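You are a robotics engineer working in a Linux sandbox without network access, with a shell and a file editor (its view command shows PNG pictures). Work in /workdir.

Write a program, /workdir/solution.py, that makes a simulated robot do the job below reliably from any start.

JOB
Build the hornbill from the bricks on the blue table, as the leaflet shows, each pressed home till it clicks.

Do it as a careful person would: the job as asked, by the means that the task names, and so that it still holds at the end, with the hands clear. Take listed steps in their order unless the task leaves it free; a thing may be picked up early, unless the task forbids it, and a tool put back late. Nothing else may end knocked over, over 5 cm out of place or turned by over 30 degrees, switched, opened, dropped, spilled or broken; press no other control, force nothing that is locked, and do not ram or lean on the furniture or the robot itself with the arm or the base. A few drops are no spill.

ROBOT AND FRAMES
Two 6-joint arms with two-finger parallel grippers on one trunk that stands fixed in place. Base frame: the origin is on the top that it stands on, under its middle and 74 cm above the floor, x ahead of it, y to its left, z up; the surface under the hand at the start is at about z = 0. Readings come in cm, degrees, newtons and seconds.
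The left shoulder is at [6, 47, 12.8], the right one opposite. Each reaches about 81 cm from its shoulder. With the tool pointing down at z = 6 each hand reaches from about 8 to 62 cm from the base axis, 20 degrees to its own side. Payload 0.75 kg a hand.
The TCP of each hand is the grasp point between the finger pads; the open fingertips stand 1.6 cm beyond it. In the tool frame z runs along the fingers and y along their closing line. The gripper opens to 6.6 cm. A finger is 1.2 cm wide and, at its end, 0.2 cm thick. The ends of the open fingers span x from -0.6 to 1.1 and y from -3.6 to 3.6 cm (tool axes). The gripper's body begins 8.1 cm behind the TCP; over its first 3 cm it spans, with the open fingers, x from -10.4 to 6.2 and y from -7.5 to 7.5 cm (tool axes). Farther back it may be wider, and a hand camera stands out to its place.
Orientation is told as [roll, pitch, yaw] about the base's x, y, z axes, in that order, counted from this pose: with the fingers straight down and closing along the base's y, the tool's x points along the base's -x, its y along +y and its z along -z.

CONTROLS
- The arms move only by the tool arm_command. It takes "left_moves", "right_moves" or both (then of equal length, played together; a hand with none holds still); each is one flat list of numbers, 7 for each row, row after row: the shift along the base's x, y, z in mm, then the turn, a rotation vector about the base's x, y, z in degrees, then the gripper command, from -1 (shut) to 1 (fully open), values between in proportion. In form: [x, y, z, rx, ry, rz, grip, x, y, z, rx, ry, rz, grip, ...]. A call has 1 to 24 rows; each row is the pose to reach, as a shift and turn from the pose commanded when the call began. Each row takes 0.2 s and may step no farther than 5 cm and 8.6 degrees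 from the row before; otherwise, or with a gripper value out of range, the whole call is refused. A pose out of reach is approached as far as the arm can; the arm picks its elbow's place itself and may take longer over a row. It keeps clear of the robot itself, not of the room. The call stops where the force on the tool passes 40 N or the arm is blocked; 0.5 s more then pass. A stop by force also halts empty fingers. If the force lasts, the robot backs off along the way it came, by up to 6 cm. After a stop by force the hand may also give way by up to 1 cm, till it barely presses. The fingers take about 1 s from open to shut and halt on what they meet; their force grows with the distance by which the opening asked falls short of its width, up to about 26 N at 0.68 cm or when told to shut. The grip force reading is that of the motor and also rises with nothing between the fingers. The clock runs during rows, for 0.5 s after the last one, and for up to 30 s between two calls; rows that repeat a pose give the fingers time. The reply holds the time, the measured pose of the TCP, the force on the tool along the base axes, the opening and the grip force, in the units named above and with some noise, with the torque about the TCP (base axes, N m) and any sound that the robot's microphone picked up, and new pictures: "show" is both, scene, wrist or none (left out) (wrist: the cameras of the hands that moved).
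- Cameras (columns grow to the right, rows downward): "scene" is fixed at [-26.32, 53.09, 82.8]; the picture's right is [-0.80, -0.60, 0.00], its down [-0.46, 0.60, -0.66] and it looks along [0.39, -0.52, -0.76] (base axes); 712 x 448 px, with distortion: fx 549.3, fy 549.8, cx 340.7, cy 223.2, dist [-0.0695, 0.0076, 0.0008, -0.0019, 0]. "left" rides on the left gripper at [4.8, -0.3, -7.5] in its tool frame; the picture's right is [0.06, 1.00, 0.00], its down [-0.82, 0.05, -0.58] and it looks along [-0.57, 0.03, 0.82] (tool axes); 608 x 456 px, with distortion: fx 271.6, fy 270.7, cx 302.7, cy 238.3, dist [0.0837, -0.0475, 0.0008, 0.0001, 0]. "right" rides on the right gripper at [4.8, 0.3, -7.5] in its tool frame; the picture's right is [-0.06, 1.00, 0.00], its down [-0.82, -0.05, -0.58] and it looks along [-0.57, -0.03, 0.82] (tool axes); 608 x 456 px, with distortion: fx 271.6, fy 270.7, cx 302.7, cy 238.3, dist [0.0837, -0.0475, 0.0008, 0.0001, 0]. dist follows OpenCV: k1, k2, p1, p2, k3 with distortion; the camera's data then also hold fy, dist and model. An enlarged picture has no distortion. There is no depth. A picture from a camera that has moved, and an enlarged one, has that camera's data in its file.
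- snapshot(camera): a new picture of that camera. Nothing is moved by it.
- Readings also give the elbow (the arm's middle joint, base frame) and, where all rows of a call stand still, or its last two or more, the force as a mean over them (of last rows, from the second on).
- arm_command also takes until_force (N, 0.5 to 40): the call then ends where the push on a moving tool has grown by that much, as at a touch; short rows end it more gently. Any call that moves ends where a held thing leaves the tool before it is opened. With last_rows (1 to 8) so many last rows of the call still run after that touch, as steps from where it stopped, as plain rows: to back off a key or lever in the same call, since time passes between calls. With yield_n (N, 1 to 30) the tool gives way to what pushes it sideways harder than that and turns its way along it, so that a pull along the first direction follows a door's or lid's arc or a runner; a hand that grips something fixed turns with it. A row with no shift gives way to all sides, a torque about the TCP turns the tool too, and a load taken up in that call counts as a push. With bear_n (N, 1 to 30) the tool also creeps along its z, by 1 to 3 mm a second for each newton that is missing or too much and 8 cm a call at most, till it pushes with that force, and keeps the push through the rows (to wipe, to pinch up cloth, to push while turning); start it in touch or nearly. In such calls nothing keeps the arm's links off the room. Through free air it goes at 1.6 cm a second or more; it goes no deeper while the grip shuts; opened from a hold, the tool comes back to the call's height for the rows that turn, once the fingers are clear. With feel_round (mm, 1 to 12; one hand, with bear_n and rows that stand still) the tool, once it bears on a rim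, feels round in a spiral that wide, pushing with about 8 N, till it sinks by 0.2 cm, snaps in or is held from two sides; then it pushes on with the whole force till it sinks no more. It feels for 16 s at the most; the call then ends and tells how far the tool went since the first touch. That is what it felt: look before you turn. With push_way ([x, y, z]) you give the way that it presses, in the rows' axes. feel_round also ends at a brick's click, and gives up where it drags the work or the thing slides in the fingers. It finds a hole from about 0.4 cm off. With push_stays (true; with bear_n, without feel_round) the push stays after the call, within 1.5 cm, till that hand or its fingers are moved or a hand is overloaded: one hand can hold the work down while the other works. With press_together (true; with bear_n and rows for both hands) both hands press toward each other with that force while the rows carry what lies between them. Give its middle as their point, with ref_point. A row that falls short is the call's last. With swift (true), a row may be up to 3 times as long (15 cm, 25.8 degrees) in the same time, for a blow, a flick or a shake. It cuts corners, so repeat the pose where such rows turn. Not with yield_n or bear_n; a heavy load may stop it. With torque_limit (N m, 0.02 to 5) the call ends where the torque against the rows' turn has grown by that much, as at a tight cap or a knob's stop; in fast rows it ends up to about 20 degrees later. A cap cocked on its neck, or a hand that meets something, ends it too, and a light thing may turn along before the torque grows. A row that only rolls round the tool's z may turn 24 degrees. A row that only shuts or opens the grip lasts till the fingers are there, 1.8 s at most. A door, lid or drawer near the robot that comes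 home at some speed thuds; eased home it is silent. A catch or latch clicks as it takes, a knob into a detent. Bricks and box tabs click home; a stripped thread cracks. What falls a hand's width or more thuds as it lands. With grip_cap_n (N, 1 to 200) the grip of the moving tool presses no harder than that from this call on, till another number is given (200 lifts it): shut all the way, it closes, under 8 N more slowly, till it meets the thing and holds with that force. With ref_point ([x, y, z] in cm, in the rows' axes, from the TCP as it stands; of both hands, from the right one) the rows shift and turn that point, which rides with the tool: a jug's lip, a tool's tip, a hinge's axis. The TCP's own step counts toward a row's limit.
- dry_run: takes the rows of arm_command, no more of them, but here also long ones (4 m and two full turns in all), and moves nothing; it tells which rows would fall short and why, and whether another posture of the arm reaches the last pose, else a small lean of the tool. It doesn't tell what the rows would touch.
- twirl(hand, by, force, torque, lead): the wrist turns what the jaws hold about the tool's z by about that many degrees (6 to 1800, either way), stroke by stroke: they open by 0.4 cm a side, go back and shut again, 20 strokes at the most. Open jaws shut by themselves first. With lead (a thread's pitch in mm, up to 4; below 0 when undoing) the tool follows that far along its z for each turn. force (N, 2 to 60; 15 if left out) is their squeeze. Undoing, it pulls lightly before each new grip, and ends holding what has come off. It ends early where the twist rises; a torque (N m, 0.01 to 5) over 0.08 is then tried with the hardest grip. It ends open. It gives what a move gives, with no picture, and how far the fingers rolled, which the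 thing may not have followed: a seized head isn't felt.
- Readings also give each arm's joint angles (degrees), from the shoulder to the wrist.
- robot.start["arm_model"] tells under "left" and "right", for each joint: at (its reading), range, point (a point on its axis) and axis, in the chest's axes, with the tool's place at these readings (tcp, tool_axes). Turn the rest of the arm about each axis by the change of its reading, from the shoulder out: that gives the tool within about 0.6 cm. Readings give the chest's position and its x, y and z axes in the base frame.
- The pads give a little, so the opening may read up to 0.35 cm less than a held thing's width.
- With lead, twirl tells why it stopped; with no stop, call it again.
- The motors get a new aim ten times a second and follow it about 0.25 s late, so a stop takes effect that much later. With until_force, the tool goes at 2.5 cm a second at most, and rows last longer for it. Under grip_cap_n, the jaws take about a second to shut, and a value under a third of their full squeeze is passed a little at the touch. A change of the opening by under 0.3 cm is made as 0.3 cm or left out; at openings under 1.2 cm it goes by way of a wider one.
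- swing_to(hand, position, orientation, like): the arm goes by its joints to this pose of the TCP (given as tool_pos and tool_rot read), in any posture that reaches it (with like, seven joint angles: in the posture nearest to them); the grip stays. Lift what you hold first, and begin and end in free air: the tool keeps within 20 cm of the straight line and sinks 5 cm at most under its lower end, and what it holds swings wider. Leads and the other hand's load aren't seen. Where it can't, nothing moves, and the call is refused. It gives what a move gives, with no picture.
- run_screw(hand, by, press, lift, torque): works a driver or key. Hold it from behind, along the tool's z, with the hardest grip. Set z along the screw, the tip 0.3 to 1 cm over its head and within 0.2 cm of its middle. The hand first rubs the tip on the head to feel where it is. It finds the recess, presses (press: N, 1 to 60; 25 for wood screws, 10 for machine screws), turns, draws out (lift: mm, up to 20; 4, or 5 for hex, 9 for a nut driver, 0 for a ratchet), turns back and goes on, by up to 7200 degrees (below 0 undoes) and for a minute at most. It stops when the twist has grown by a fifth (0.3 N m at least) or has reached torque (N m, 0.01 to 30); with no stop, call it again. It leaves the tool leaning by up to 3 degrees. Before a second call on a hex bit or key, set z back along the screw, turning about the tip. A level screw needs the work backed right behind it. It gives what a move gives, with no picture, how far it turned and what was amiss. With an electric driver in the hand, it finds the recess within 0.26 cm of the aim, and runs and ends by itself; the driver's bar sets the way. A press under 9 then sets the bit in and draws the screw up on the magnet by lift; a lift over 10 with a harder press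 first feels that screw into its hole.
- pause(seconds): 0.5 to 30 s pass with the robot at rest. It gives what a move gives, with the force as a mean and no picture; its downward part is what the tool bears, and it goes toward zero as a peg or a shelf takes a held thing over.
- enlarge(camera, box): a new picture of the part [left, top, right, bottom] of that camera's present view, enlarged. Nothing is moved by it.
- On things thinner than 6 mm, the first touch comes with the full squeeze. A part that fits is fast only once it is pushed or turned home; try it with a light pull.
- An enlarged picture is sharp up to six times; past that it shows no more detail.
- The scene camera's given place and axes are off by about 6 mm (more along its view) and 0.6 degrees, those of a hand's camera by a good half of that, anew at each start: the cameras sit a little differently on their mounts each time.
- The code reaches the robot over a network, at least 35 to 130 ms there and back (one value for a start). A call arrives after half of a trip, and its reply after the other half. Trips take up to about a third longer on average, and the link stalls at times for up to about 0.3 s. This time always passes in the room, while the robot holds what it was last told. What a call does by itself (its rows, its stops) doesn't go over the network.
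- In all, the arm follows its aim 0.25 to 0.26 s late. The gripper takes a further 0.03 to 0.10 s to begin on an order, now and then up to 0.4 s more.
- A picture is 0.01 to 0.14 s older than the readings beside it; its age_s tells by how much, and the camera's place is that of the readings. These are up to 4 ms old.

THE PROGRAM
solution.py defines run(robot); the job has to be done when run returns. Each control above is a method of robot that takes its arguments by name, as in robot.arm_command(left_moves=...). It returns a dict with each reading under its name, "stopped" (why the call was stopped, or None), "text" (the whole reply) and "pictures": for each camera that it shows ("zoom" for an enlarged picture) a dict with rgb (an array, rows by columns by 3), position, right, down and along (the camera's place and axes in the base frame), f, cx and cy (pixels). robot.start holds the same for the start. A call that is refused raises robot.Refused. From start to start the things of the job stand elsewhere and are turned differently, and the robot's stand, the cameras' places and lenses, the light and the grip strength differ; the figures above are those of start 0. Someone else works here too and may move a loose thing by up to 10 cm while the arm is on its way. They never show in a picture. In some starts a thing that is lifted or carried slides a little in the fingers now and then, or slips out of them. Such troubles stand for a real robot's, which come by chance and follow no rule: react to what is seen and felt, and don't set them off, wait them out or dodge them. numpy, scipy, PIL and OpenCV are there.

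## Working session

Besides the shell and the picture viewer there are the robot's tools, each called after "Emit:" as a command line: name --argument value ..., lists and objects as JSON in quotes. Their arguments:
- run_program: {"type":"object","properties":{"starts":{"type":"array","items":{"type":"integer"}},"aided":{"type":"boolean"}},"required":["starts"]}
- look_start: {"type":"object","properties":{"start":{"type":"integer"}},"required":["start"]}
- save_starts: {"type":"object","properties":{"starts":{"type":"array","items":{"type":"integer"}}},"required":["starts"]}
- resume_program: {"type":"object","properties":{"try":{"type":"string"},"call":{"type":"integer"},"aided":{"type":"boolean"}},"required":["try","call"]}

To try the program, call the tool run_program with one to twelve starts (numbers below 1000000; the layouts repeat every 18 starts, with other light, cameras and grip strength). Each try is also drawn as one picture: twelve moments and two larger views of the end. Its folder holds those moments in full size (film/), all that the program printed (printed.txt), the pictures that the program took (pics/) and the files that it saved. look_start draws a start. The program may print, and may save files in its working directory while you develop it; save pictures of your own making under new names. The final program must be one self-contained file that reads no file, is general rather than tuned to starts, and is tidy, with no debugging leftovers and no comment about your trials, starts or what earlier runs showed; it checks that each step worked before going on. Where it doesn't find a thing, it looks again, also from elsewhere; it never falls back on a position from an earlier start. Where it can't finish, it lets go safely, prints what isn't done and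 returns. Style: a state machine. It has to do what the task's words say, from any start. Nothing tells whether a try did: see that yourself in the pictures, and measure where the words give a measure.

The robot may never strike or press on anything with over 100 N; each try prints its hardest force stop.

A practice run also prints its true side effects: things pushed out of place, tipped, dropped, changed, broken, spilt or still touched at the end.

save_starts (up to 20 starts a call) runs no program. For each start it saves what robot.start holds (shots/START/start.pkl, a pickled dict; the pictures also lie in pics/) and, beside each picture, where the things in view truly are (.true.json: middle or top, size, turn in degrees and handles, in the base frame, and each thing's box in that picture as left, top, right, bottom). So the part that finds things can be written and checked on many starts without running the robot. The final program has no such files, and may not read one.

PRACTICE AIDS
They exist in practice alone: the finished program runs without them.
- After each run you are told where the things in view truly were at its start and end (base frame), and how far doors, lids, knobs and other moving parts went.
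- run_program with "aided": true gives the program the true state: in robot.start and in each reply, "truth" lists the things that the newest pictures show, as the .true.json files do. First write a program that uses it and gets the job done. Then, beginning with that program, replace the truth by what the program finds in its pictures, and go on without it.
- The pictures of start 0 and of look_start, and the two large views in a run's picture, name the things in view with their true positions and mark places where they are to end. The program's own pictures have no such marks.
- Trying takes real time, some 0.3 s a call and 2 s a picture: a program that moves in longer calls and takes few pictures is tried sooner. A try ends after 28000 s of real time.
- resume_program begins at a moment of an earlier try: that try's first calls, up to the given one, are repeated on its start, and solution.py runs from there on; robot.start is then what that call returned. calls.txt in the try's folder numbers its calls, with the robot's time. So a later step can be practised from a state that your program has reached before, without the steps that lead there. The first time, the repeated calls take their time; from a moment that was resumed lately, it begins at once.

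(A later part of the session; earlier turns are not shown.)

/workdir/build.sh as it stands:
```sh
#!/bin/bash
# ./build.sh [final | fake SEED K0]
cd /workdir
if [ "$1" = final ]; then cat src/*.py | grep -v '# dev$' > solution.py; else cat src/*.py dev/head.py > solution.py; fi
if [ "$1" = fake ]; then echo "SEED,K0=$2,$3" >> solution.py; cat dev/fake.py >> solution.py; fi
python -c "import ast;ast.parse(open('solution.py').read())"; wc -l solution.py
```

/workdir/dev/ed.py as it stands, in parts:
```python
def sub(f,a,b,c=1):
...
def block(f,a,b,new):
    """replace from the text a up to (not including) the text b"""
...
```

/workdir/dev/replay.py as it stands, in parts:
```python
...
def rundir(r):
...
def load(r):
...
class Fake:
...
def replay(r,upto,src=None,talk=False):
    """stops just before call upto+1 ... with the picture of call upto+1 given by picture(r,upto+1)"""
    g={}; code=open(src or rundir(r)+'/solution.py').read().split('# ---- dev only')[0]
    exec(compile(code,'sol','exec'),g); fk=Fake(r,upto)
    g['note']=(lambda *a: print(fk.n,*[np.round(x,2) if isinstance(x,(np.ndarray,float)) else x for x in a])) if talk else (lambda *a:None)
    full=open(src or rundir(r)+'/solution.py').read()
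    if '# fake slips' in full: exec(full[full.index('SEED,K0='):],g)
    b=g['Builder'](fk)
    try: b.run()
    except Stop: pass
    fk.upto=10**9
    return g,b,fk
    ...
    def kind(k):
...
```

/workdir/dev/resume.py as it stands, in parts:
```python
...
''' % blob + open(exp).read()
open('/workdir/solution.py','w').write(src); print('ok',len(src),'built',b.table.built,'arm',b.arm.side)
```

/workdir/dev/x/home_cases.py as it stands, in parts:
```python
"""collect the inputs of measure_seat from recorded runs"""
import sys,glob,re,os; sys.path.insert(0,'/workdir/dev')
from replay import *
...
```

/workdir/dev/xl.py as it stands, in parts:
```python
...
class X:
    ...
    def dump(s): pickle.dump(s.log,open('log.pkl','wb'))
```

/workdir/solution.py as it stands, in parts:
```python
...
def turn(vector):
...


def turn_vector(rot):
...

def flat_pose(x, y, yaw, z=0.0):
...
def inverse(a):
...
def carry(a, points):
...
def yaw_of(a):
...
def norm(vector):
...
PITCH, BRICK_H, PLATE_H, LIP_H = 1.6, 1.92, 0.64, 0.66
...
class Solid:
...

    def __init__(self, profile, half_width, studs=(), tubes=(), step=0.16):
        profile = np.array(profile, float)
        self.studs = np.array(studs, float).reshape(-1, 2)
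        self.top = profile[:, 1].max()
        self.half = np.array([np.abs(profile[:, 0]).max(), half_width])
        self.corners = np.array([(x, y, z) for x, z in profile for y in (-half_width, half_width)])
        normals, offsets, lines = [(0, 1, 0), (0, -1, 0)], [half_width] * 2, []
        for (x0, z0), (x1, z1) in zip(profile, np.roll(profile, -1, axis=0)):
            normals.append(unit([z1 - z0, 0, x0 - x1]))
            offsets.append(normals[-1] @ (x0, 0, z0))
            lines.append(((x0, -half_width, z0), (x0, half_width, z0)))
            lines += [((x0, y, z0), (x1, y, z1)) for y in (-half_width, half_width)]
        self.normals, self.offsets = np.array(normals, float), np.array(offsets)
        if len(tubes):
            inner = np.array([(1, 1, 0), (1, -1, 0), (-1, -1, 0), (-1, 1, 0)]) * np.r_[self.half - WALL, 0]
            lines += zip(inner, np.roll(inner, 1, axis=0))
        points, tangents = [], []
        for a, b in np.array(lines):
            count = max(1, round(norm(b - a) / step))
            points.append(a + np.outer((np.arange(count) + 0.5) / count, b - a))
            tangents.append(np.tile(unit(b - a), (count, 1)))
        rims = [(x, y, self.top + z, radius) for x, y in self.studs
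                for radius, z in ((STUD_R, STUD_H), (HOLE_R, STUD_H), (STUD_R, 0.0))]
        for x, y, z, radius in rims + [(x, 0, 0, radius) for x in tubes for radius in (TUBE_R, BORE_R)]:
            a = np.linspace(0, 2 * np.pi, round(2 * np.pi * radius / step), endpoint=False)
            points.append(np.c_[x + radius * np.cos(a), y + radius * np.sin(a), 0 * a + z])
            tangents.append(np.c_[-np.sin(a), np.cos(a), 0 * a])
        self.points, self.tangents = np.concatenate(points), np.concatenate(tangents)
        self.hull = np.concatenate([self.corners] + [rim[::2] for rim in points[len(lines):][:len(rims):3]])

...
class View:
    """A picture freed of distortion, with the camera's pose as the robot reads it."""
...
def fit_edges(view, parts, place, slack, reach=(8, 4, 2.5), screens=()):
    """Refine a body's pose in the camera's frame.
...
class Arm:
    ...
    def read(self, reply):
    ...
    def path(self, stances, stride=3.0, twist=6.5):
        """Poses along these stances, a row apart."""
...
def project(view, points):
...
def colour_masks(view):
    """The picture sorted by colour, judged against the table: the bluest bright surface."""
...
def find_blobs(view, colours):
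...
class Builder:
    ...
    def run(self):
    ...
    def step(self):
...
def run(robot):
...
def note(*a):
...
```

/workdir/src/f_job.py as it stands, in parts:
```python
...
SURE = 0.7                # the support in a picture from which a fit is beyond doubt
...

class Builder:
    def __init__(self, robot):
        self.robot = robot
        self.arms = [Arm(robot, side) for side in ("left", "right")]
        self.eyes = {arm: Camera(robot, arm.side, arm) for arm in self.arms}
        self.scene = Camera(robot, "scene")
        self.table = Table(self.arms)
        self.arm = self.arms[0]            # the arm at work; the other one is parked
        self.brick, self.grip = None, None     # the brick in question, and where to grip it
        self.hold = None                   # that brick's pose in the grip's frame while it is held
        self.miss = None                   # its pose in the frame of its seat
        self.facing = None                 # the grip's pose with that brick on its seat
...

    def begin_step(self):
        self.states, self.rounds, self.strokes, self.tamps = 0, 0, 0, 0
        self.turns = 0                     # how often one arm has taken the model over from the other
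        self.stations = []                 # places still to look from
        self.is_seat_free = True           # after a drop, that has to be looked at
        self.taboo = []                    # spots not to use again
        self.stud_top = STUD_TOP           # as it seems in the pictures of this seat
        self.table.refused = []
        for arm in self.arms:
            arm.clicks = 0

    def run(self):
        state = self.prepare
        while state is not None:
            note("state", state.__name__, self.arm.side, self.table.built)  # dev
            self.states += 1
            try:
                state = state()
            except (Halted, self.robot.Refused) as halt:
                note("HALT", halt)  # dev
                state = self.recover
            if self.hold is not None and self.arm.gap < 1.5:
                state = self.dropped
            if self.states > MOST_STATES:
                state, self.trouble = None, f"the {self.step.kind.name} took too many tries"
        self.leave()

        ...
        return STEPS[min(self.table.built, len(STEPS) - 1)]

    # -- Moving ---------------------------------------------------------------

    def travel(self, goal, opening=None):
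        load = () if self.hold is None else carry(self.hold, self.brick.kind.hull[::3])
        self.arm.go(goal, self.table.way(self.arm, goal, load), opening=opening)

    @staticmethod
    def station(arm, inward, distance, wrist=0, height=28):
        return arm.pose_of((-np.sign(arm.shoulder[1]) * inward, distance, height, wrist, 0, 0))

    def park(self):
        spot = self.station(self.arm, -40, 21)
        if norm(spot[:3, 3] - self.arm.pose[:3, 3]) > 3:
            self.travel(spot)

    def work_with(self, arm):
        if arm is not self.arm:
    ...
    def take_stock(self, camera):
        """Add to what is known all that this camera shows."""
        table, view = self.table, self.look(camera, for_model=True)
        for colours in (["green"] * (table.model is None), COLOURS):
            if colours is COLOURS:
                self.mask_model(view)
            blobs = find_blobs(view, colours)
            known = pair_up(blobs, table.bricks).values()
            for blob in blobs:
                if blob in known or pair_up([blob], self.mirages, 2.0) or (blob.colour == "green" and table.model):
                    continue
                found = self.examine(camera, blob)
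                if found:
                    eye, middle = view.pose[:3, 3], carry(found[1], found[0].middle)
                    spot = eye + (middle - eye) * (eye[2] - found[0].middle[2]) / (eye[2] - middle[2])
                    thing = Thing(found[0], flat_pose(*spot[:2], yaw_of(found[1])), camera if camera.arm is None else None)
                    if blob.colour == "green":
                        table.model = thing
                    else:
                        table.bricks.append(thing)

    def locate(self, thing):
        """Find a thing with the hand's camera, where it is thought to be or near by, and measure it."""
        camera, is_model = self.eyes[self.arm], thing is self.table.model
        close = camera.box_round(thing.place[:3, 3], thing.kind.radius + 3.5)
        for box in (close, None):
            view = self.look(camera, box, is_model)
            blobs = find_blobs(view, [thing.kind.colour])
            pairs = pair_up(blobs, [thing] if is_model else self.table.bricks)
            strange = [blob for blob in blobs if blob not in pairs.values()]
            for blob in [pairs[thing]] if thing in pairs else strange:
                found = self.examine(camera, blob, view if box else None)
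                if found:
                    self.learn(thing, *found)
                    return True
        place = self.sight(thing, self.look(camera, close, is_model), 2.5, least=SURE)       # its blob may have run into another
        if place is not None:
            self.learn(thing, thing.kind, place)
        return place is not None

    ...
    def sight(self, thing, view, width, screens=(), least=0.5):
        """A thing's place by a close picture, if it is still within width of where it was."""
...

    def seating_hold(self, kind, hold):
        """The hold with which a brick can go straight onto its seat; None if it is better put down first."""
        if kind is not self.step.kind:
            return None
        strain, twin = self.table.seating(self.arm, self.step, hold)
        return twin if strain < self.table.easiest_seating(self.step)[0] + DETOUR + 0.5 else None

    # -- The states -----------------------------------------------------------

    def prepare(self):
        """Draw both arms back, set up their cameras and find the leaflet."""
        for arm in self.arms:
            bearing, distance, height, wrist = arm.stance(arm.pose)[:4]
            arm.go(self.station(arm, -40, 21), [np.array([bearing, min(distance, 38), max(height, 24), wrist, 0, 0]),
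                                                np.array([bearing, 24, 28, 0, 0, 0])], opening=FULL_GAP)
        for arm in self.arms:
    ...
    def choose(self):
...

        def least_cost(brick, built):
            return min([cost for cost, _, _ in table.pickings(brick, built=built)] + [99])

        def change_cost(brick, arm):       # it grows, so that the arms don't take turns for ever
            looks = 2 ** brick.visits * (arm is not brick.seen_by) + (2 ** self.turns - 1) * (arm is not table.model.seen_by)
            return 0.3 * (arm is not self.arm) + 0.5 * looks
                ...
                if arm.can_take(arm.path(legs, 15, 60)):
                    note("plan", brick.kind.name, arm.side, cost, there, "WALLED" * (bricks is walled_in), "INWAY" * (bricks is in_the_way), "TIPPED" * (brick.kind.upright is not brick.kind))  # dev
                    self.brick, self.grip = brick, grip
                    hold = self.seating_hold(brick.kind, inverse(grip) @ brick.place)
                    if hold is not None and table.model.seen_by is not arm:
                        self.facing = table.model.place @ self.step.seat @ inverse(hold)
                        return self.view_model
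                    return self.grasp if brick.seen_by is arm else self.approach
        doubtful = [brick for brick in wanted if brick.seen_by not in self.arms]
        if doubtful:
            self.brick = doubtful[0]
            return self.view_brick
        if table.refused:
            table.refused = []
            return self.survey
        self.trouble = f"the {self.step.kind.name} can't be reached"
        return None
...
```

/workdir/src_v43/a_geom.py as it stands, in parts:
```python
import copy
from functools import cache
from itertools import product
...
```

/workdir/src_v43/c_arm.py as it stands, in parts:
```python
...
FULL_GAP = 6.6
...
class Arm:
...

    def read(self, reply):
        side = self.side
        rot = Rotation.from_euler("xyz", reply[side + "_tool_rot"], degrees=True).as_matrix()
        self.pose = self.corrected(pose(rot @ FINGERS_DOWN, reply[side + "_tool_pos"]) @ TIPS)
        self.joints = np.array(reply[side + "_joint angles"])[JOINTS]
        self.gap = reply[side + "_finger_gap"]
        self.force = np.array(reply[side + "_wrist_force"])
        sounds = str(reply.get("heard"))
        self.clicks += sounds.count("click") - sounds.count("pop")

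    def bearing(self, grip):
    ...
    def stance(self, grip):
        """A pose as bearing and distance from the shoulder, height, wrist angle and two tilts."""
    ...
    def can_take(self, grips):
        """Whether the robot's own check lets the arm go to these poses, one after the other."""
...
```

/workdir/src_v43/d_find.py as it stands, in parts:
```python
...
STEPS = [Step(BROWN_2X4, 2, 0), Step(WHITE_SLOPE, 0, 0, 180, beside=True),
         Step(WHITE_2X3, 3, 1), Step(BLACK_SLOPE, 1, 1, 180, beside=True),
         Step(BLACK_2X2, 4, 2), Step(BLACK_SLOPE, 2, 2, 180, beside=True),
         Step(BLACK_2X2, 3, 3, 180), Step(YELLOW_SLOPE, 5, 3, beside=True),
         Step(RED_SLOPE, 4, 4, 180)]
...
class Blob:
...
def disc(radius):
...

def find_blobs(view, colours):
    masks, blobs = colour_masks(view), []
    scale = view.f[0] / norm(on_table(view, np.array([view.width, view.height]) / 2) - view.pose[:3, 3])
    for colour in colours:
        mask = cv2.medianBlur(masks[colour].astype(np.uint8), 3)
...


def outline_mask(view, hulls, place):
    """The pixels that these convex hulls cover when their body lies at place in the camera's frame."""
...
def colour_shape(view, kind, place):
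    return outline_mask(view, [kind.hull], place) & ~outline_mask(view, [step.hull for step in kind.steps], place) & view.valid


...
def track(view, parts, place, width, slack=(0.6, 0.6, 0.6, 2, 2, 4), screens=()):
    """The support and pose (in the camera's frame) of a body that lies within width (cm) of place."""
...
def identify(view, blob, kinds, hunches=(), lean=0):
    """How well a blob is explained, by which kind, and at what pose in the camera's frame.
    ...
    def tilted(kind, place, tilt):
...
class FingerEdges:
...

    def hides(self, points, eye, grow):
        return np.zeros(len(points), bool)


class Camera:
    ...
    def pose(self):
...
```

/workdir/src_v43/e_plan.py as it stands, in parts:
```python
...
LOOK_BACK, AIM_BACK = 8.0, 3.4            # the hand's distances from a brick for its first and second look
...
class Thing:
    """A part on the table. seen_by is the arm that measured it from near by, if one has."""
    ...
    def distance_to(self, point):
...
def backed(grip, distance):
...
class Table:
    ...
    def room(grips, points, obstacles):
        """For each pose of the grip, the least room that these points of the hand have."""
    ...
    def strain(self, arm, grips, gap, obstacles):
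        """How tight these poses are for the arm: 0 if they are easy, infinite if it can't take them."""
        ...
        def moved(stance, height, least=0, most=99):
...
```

View /workdir/v/a.png

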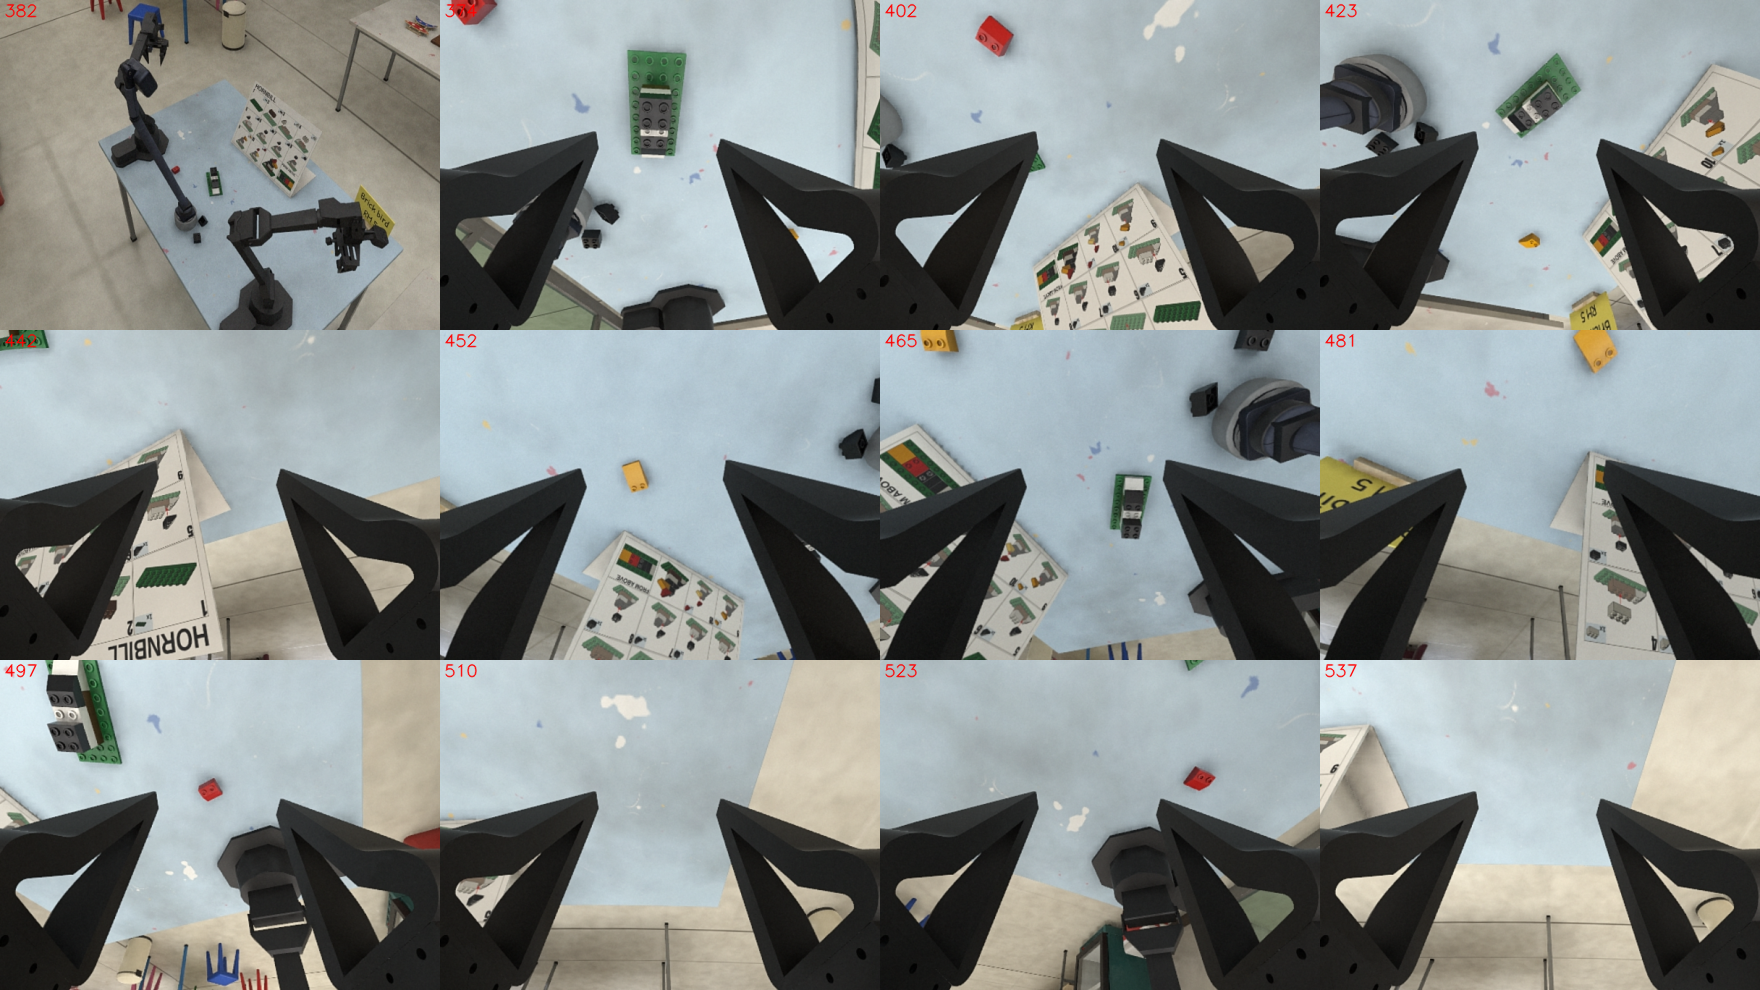

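```bash
cd /workdir && cat > dev/x/v2.py <<'E'
import sys; sys.path.insert(0,'/workdir/dev')
from replay import *
r='43/131'
g={}; full=open(rundir(r)+'/solution.py').read(); code=full.split('# ---- dev only')[0]
exec(compile(code,'sol','exec'),g); g['note']=lambda *a:None
fk=Fake(r,590); exec(full[full.index('SEED,K0='):],g)
B=g['Builder']; old=B.take_stock; out=[]
def hook(self,cam):
    look=cam.look; got=[]
    def l(box=None): got.append((fk.n+1,look(box))); return got[-1][1]
    cam.look=l; old(self,cam); del cam.look
    n,v=got[0]; out.append(dict(n=n,cam=cam.name,rgb=v.rgb,f=v.f,c=v.c,valid=v.valid,pose=v.pose,known=[(t.kind.name,t.place[:2,3]) for t in self.table.bricks]))
B.take_stock=hook
try: B(fk).run()
except Stop: pass
pickle.dump(out,open('dev/pole.pkl','wb'))
E
python dev/x/v2.py; cat > dev/x/v3.py <<'E'
import sys,glob,pickle,time,numpy as np,cv2
np.set_printoptions(precision=1, suppress=True, linewidth=170)
h={}; exec(compile(''.join(open(f).read() for f in sorted(glob.glob('/workdir/src/*.py'))),'new','exec'),h); h['note']=lambda *a:None
globals().update(h); ims=[]
for c in pickle.load(open('dev/pole.pkl','rb')):
    if c['n']<370: continue
    view=View.__new__(View); view.rgb,view.f,view.c,view.valid,view.pose=c['rgb'],c['f'],c['c'],c['valid'],c['pose']; view.height,view.width=view.rgb.shape[:2]; view._slopes=None
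    bl=[b for b in find_blobs(view,['black']) if norm(b.point[:2])<16]
    print(c['n'],c['cam'],[b.point[:2] for b in bl],[p for k,p in c['known'] if 'black' in k])
    if c['n'] in (374,382,423,452,465,555):
        im=view.rgb[:,:,::-1].copy(); m=colour_masks(view)['black']; im[m]=im[m]//2+np.array([0,0,100],np.uint8)
        for b in bl: im[b.mask]=(0,255,0)
        a=np.radians(np.arange(0,360,10)); 
        for z,rr in ((0,5),(3,5),(13,3)):
            for p in project(view,np.c_[rr*np.cos(a),rr*np.sin(a),0*a+z]): cv2.circle(im,(int(p[0]),int(p[1])),1,(255,255,0),-1)
        ims.append(cv2.resize(im,(608,456)))
cv2.imwrite('v/a.png',np.vstack([np.hstack(ims[:3]),np.hstack(ims[3:6])]))
E
python dev/x/v3.py
```

```text
374 left [array([ -0.4, -10.8]), array([-1.4, -6.5]), array([ 5.4, -3.8])] [array([-1.1, -9.6])]
382 scene [array([-1.1, -9.7]), array([ 5. , -4.7])] [array([-1.1, -9.6])]
394 scene [array([-1.1, -9.7]), array([ 5. , -4.7])] [array([-1.1, -9.6])]
402 left [] [array([-1.1, -9.6])]
410 scene [array([-1.2, -9.6]), array([ 5. , -4.7])] [array([-1.1, -9.6])]
423 left [array([-0.6, -8.8])] [array([-1.1, -9.6])]
430 scene [array([-1.1, -9.7]), array([ 5. , -4.7])] [array([-1.1, -9.6])]
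442 left [] [array([-1.1, -9.6])]
447 scene [array([-1.1, -9.7]), array([ 5. , -4.7])] [array([-1.1, -9.6])]
452 right [array([  0.7, -10.6])] [array([-1.1, -9.6])]
458 scene [array([-1.1, -9.7]), array([ 5. , -4.9])] [array([-1.1, -9.6])]
465 right [array([-0.9, -9.5])] [array([-1.1, -9.6])]
473 scene [array([-1.1, -9.7]), array([ 5.1, -4.8])] [array([-1.1, -9.6])]
481 right [] [array([-1.1, -9.6])]
489 scene [array([-1.1, -9.7]), array([ 4.9, -4.6])] [array([-1.1, -9.6])]
497 left [] [array([-1.1, -9.6])]
502 scene [array([-1.1, -9.7]), array([ 3.8, -4.3])] [array([-1.1, -9.6])]
510 left [] [array([-1.1, -9.6])]
515 scene [array([-1.1, -9.7]), array([ 3.8, -4.3])] [array([-1.1, -9.6])]
523 left [] [array([-1.1, -9.6])]
528 scene [array([-1.1, -9.7]), array([ 4.2, -4.1])] [array([-1.1, -9.6])]
537 left [] [array([-1.1, -9.6])]
544 scene [array([-1.1, -9.7]), array([ 5.1, -4.8])] [array([-1.1, -9.6])]
555 right [array([ -0.7, -11. ])] [array([-1.1, -9.6])]
560 scene [array([-1.1, -9.7]), array([ 5. , -4.7])] [array([-1.1, -9.6])]
569 right [] [array([-1.1, -9.6])]
573 scene [array([-1.1, -9.7]), array([ 3.8, -4.3])] [array([-1.1, -9.6])]
577 right [] [array([-1.1, -9.6])]
582 scene [array([-1.1, -9.7]), array([ 5. , -4.7])] [array([-1.1, -9.6])]
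587 right [] [array([-1.1, -9.6])]
```

View /workdir/v/a.png

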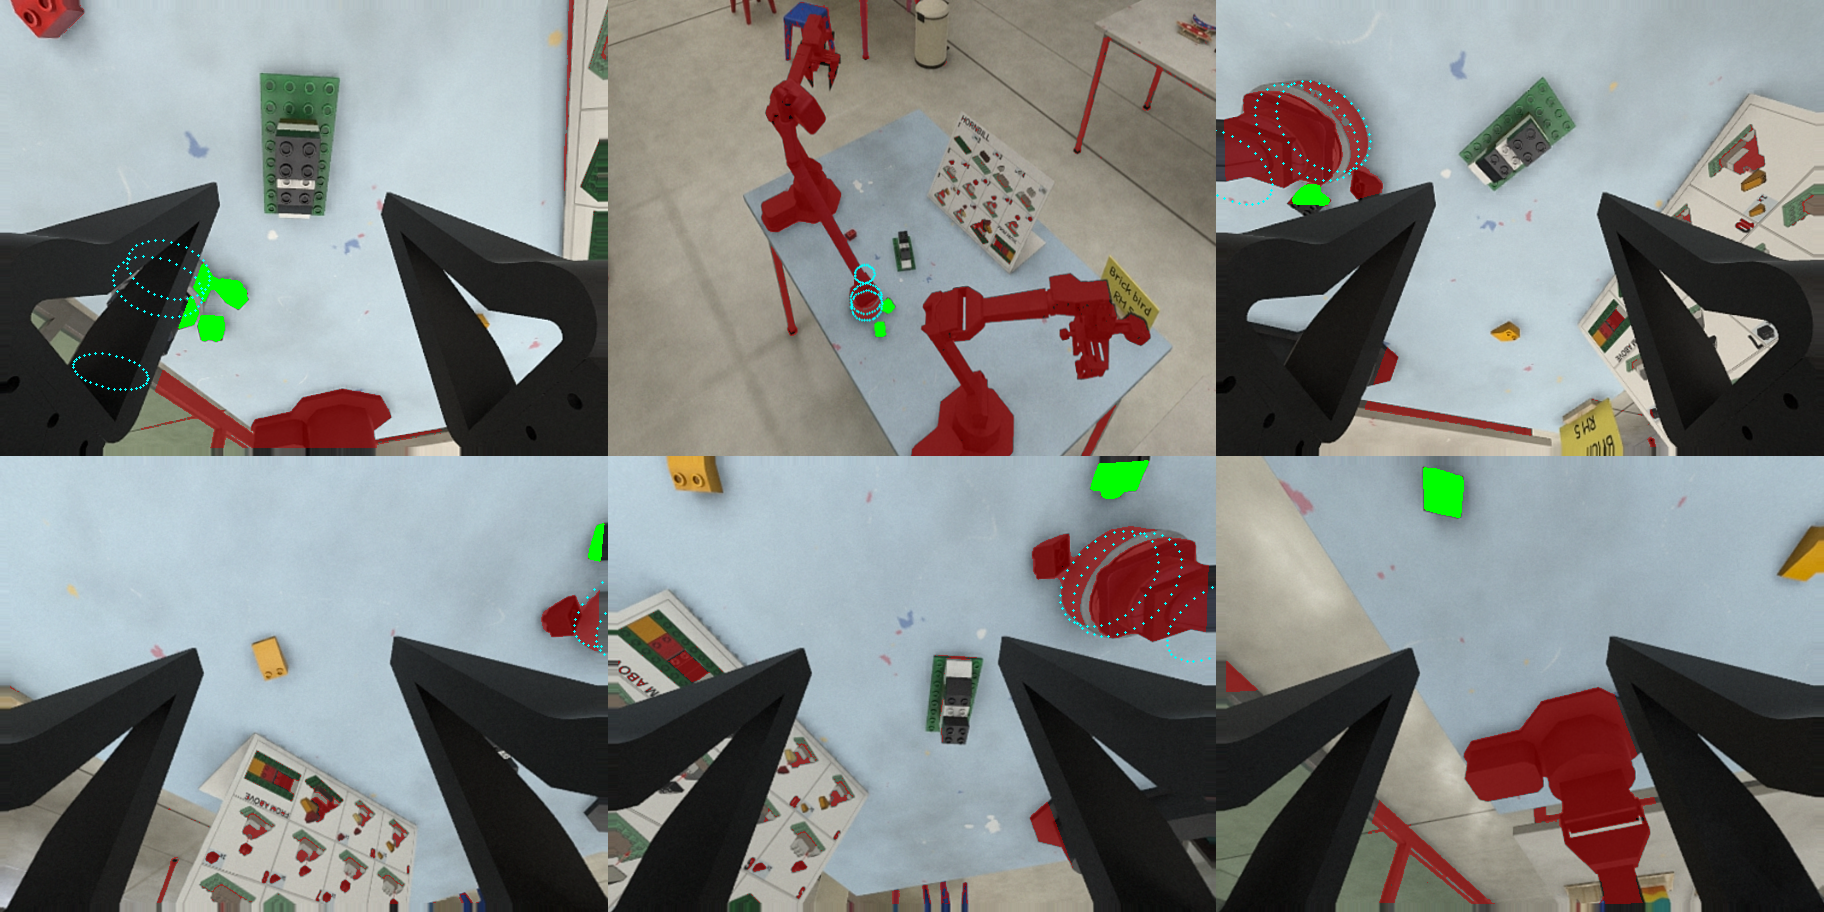

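```bash
cd /workdir && ./build.sh final && cat > dev/lint.py <<'E'
import ast,re,collections
src=open('/workdir/solution.py').read(); tree=ast.parse(src)
names=collections.Counter(re.findall(r'[A-Za-z_]\w*',re.sub(r'#.*','',src)))
for n in ast.walk(tree):
    if isinstance(n,(ast.FunctionDef,ast.ClassDef)) and names[n.name]<2 and not n.name.startswith('__') and n.name!='run': print('unused def',n.name)
    if isinstance(n,ast.Attribute) and isinstance(n.ctx,ast.Store) and not any(isinstance(m,ast.Attribute) and m.attr==n.attr and isinstance(m.ctx,ast.Load) for m in ast.walk(tree)): print('attr never read',n.attr)
    if isinstance(n,ast.FunctionDef):
        loads={m.id for m in ast.walk(n) if isinstance(m,ast.Name) and isinstance(m.ctx,ast.Load)}
        stores={m.id for m in ast.walk(n) if isinstance(m,ast.Name) and isinstance(m.ctx,ast.Store)}|{a.arg for a in n.args.args}
        for s in stores-loads-{'_','self'}: print('unused local',n.name,s)
for n in tree.body:
    if isinstance(n,ast.Assign):
        for t in ast.walk(n.targets[0]):
            if isinstance(t,ast.Name) and names[t.id]<2: print('unused const',t.id)
L=src.split('\n'); print('long lines',[(i+1,len(l)) for i,l in enumerate(L) if len(l)>120])
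print('no docstring:',[n.name for n in ast.walk(tree) if isinstance(n,(ast.FunctionDef,ast.ClassDef)) and not ast.get_docstring(n) and n.end_lineno-n.lineno>7 and n.name!='__init__'])
print([l for l in L if 'note(' in l or 'dev' in l.split('#')[-1] and '#' in l])
E
python dev/lint.py; ./build.sh
```

```text
1950 solution.py
unused local hides eye
unused local hides grow
long lines [(379, 126), (676, 128), (711, 127), (782, 121), (1027, 126), (1094, 128), (1192, 122), (1382, 123), (1408, 123), (1428, 129), (1458, 127), (1506, 123), (1620, 125), (1624, 123), (1625, 128), (1630, 121), (1634, 133), (1657, 130), (1946, 127)]
no docstring: ['find_blobs', 'Builder', 'read', 'begin_step', 'run']
[]
1997 solution.py
```

```bash
cd /workdir && python - <<'E'
import sys; sys.path.insert(0,'dev')
from ed import *
sub('a_geom.py','import copy\n','''"""Build the hornbill from the bricks on the table.

The scene camera tells roughly where the parts are. The hands' cameras tell exactly, by fitting the edges of the
known shapes to enlarged pictures. Builder, at the end of this file, is the state machine; for each of the
leaflet's steps it goes

    choose > view_model > approach > grasp > deliver > fit_on > press > release > inspect > tamp > inspect

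A brick that stands badly for its seat is first put down elsewhere (put_down), and one that is missing is searched
for (dropped, view_seat, look_round, survey, view_brick). A step counts as done when the brick has been heard to
click or is seen to sit home.
"""
import copy
''')
sub('d_find.py','''        return outline_mask(view, [kind.hull], place) & ~outline_mask(view, [step.hull for step in kind.steps], place) & view.valid
'''[4:],'''    built = outline_mask(view, [step.hull for step in kind.steps], place)
    return outline_mask(view, [kind.hull], place) & ~built & view.valid
''')
E
./build.sh final >/dev/null; awk 'length>120{print FNR": "$0}' solution.py; ./build.sh
```

```text
391:         errors = np.r_[self.lean_error + turn([0, 0, -self.bearing(self.pose)]) @ turn_vector(tilt), self.rise_error - height]
688:         mask = cv2.morphologyEx(cv2.morphologyEx(mask, cv2.MORPH_CLOSE, disc(0.12 * scale)), cv2.MORPH_OPEN, disc(0.12 * scale))
795:         place, support = fit_edges(view, kind.parts, tilted(kind, place, tilt), (1.5, 1.5, 1.5, slack, slack, 10), reach)
1040:             awkward = 0.04 * abs(pitch) + 1.5 * (abs(pitch) > 30) + 0.15 * abs(roll) + endwise * (4.0 if kind.sloped else 1.0)
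1107:         if any(other is arm and np.abs((grips - goal) * (10, 10, 10, 1)).max((1, 2)).min() < 2 for other, goal in self.refused):
1205:                 wanted = np.minimum(wanted, room[end] + 0.3 * np.linalg.norm(grips[:, :3, 3] - grips[end, :3, 3], axis=1))
1395:         found = identify(view, blob, kinds, [(model.kind, inverse(view.pose) @ model.place)] if is_model and model else ())
1421:                     thing = Thing(found[0], flat_pose(*spot[:2], yaw_of(found[1])), camera if camera.arm is None else None)
1441:         place = self.sight(thing, self.look(camera, close, is_model), 2.5, least=SURE)       # its blob may have run into another
1471:             best, other = max((track(view, thing.kind.parts, place @ pose(pos=(x * PITCH, y * PITCH, 0)), 0.3, screens=screens)
1519:         rest = fit_edges(view, model.kind.parts, whole, (0.2, 0.2, 0.2, 1, 1, 1), (6, 3, 2), [(step.kind.solid, brick)])[0]
1633:             looks = 2 ** brick.visits * (arm is not brick.seen_by) + (2 ** self.turns - 1) * (arm is not table.model.seen_by)
1637:         near = [brick for brick in table.bricks if brick not in wanted and brick.distance_to(table.model.place[:, 3]) < 17]
1638:         walled_in = [brick for brick in near if least_cost(brick, table.built + 1) > max(3, least_cost(brick, table.built) + 2)]
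1643:                        for cost, arm, grip in table.pickings(brick, self.step if brick.kind is self.step.kind else None)]
1647:                 legs = [here, *(np.r_[end[0], 30, 16, end[3:]] for end in (here, there)), arm.stance(backed(grip, LOOK_BACK)), there]
1670:         cost, arm, spot = min(((table.strain(arm, [spot], FULL_GAP, obstacles) + 0.1 * brick.distance_to(arm.shoulder), arm, spot)
1959:             print(f"Not done: {self.trouble}. Still to go on:", ", ".join(step.kind.name for step in STEPS[self.table.built:]))
2010 solution.py
```

```bash
cd /workdir && python - <<'E'
import sys; sys.path.insert(0,'dev')
from ed import *
sub('c_arm.py','''        errors = np.r_[self.lean_error + turn([0, 0, -self.bearing(self.pose)]) @ turn_vector(tilt), self.rise_error - height]
''','''        lean = turn([0, 0, -self.bearing(self.pose)]) @ turn_vector(tilt)
        errors = np.r_[self.lean_error + lean, self.rise_error - height]
''')
sub('c_arm.py','''    def read(self, reply):
''','''    def read(self, reply):
        """Take over a reply's readings."""
''')
sub('d_find.py','''        mask = cv2.morphologyEx(cv2.morphologyEx(mask, cv2.MORPH_CLOSE, disc(0.12 * scale)), cv2.MORPH_OPEN, disc(0.12 * scale))
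''','''        for operation in (cv2.MORPH_CLOSE, cv2.MORPH_OPEN):
            mask = cv2.morphologyEx(mask, operation, disc(0.12 * scale))
''')
sub('d_find.py','''def find_blobs(view, colours):
''','''def find_blobs(view, colours):
    """The patches of these colours that may be parts."""
''')
sub('d_find.py','''        place, support = fit_edges(view, kind.parts, tilted(kind, place, tilt), (1.5, 1.5, 1.5, slack, slack, 10), reach)
''','''        start = tilted(kind, place, tilt)
        place, support = fit_edges(view, kind.parts, start, (1.5, 1.5, 1.5, slack, slack, 10), reach)
''')
sub('e_plan.py','''            awkward = 0.04 * abs(pitch) + 1.5 * (abs(pitch) > 30) + 0.15 * abs(roll) + endwise * (4.0 if kind.sloped else 1.0)
''','''            awkward = 0.04 * abs(pitch) + 1.5 * (abs(pitch) > 30) + 0.15 * abs(roll)
            awkward += endwise * (4.0 if kind.sloped else 1.0)
''')
sub('e_plan.py','''        if any(other is arm and np.abs((grips - goal) * (10, 10, 10, 1)).max((1, 2)).min() < 2 for other, goal in self.refused):
            return np.inf
''','''        for other, goal in self.refused:
            if other is arm and np.abs((grips - goal) * (10, 10, 10, 1)).max((1, 2)).min() < 2:
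                return np.inf
''')
sub('e_plan.py','''                wanted = np.minimum(wanted, room[end] + 0.3 * np.linalg.norm(grips[:, :3, 3] - grips[end, :3, 3], axis=1))
''','''                from_end = np.linalg.norm(grips[:, :3, 3] - grips[end, :3, 3], axis=1)
                wanted = np.minimum(wanted, room[end] + 0.3 * from_end)
''')
F='f_job.py'
sub(F,'''        found = identify(view, blob, kinds, [(model.kind, inverse(view.pose) @ model.place)] if is_model and model else ())
''','''        hunches = [(model.kind, inverse(view.pose) @ model.place)] if is_model and model else ()
        found = identify(view, blob, kinds, hunches)
''')
block(F,'''                if found:
                    eye, middle = view.pose''','    def locate','''                if not found:
                    continue
                kind, place = found
                eye, middle = view.pose[:3, 3], carry(place, kind.middle)
                spot = eye + (middle - eye) * (eye[2] - kind.middle[2]) / (eye[2] - middle[2])
                thing = Thing(kind, flat_pose(*spot[:2], yaw_of(place)), camera if camera is self.scene else None)
                if blob.colour == "green":
                    table.model = thing
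                else:
                    table.bricks.append(thing)

''')
sub(F,'''        place = self.sight(thing, self.look(camera, close, is_model), 2.5, least=SURE)       # its blob may have run into another
''','''        view = self.look(camera, close, is_model)                  # its blob may have run into another
        place = self.sight(thing, view, 2.5, least=SURE)
''')
sub(F,'''            best, other = max((track(view, thing.kind.parts, place @ pose(pos=(x * PITCH, y * PITCH, 0)), 0.3, screens=screens)
                               for x, y in ((1, 0), (-1, 0), (0, 1), (0, -1))), key=lambda result: result[0])
''','''            starts = [place @ pose(pos=(x * PITCH, y * PITCH, 0)) for x, y in ((1, 0), (-1, 0), (0, 1), (0, -1))]
            best, other = max((track(view, thing.kind.parts, start, 0.3, screens=screens) for start in starts),
                              key=lambda result: result[0])
''')
sub(F,'''        rest = fit_edges(view, model.kind.parts, whole, (0.2, 0.2, 0.2, 1, 1, 1), (6, 3, 2), [(step.kind.solid, brick)])[0]
''','''        screens = [(step.kind.solid, brick)]
        rest, _ = fit_edges(view, model.kind.parts, whole, (0.2, 0.2, 0.2, 1, 1, 1), (6, 3, 2), screens)
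''')
sub(F,'''    # -- The states ---''','''    def worth_taking(self, wanted):
        """Groups of bricks, the most urgent first: the wanted ones, and others that have to be moved."""
        table, middle = self.table, self.table.model.place[:, 3]

        def least_cost(brick, built):
            return min([cost for cost, _, _ in table.pickings(brick, built=built)] + [99])

        others = [brick for brick in table.bricks if brick not in wanted]
        on_model = [brick for brick in wanted if brick.distance_to(middle) < 7]
        walled_in_soon = [brick for brick in others if brick.distance_to(middle) < 17
                          and least_cost(brick, table.built + 1) > max(3, least_cost(brick, table.built) + 2)]
        in_the_way = [brick for brick in others if min(brick.distance_to(other.place[:, 3]) for other in wanted) < 7]
        return on_model, walled_in_soon, wanted, in_the_way

    def change_cost(self, brick, arm):
        """What speaks against this arm for this brick; it grows, so that the arms don't take turns for ever."""
        looks = 2 ** brick.visits * (arm is not brick.seen_by)
        looks += (2 ** self.turns - 1) * (arm is not self.table.model.seen_by)
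        return 0.3 * (arm is not self.arm) + 0.5 * looks

    def pick_among(self, bricks):
        """Settle on the easiest of these bricks, the arm and the grip for it; False if none can be taken."""
        options = []
        for brick in bricks:
            pickings = self.table.pickings(brick, self.step if brick.kind is self.step.kind else None)
            options += [(cost + self.change_cost(brick, arm), brick, arm, grip) for cost, arm, grip in pickings]
        for _, brick, arm, grip in sorted(options, key=lambda option: option[0])[:60]:
            self.work_with(arm)
            here, there = arm.stance(arm.pose), arm.stance(grip)
            aloft = [np.r_[end[0], 30, 16, end[3:]] for end in (here, there)]
            if arm.can_take(arm.path([here, *aloft, arm.stance(backed(grip, LOOK_BACK)), there], 15, 60)):
                note("plan", brick.kind.name, arm.side, _, there, "INWAY" * (brick.kind.upright is not self.step.kind), "TIPPED" * (brick.kind.upright is not brick.kind))  # dev
                self.brick, self.grip = brick, grip
                return True
        return False

    # -- The states ---''')
block(F,'''
        def least_cost(brick, built):
            return min([cost for cost, _, _ in table.pickings(brick, built=built)] + [99])

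        def change_cost''','        doubtful =','''        if any(self.pick_among(bricks) for bricks in self.worth_taking(wanted)):
            hold = self.seating_hold(self.brick.kind, inverse(self.grip) @ self.brick.place)
            if hold is not None and table.model.seen_by is not self.arm:
                self.facing = table.model.place @ self.step.seat @ inverse(hold)
                return self.view_model
            return self.grasp if self.brick.seen_by is self.arm else self.approach
''')
sub(F,'''        cost, arm, spot = min(((table.strain(arm, [spot], FULL_GAP, obstacles) + 0.1 * brick.distance_to(arm.shoulder), arm, spot)
                               for arm, spot in product(self.arms, spots)), key=lambda option: option[0])
''','''        options = [(table.strain(arm, [spot], FULL_GAP, obstacles) + 0.1 * brick.distance_to(arm.shoulder), arm, spot)
                   for arm, spot in product(self.arms, spots)]
        cost, arm, spot = min(options, key=lambda option: option[0])
''')
sub(F,'''            print(f"Not done: {self.trouble}. Still to go on:", ", ".join(step.kind.name for step in STEPS[self.table.built:]))
''','''            missing = ", ".join(step.kind.name for step in STEPS[self.table.built:])
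            print(f"Not done: {self.trouble}. Still to go on: {missing}.")
''')
sub(F,'''class Builder:
    def __init__''','''class Builder:
    """The state machine, with what its states share."""

    def __init__''')
sub(F,'''    def begin_step(self):
''','''    def begin_step(self):
        """Forget what held for the last brick only."""
''')
sub(F,'''    def run(self):
        state = self.prepare
''','''    def run(self):
        """Go from state to state till one returns None; a halted move or a lost brick interrupts any of them."""
        state = self.prepare
''')
sub('d_find.py','''    def hides(self, points, eye, grow):
        return np.zeros(len(points), bool)''','''    @staticmethod
    def hides(points, *_):
        return np.zeros(len(points), bool)''')
E
./build.sh final >/dev/null; python dev/lint.py; cp solution.py v/final_try.py; ./build.sh
cat > dev/same.py <<'E'
"""same.py FILE RUN/START...: does FILE make the same calls as that recorded try?"""
import sys; sys.path.insert(0,'/workdir/dev')
from replay import *
for r in sys.argv[2:]:
    g={}; exec(compile(open(sys.argv[1]).read().split('# ---- dev only')[0],'sol','exec'),g); g['note']=lambda *a:None
    fk=Fake(r,10**9)
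    class Chk:
        start=fk.start; Refused=Fake.Refused
        def __getattr__(s,name):
            def call(**k):
                nm,kw,_=fk.calls[fk.n]
                if nm!=name or any(not(np.shape(k[a])==np.shape(kw[a]) and (np.allclose(k[a],kw[a],atol=0.02) if not isinstance(kw[a],str) else k[a]==kw[a])) for a in kw): print(r,'differs at',fk.n+1,nm,name); raise Stop
                return getattr(fk,name)(**k)
            return call
    try: g['run'](Chk()); print(r,'same',fk.n,len(fk.calls))
    except Stop: pass
E
export OMP_NUM_THREADS=1 OPENBLAS_NUM_THREADS=1
(python dev/same.py v/final_try.py 44/171 44/169 & python dev/same.py v/final_try.py 44/176 44/178; wait)
```

```text
long lines []
no docstring: []
[]
2045 solution.py
The hornbill is built.
44/171 same 556 556
The hornbill is built.
44/169 same 559 559
The hornbill is built.
44/176 same 587 587
The hornbill is built.
44/178 same 574 574
```

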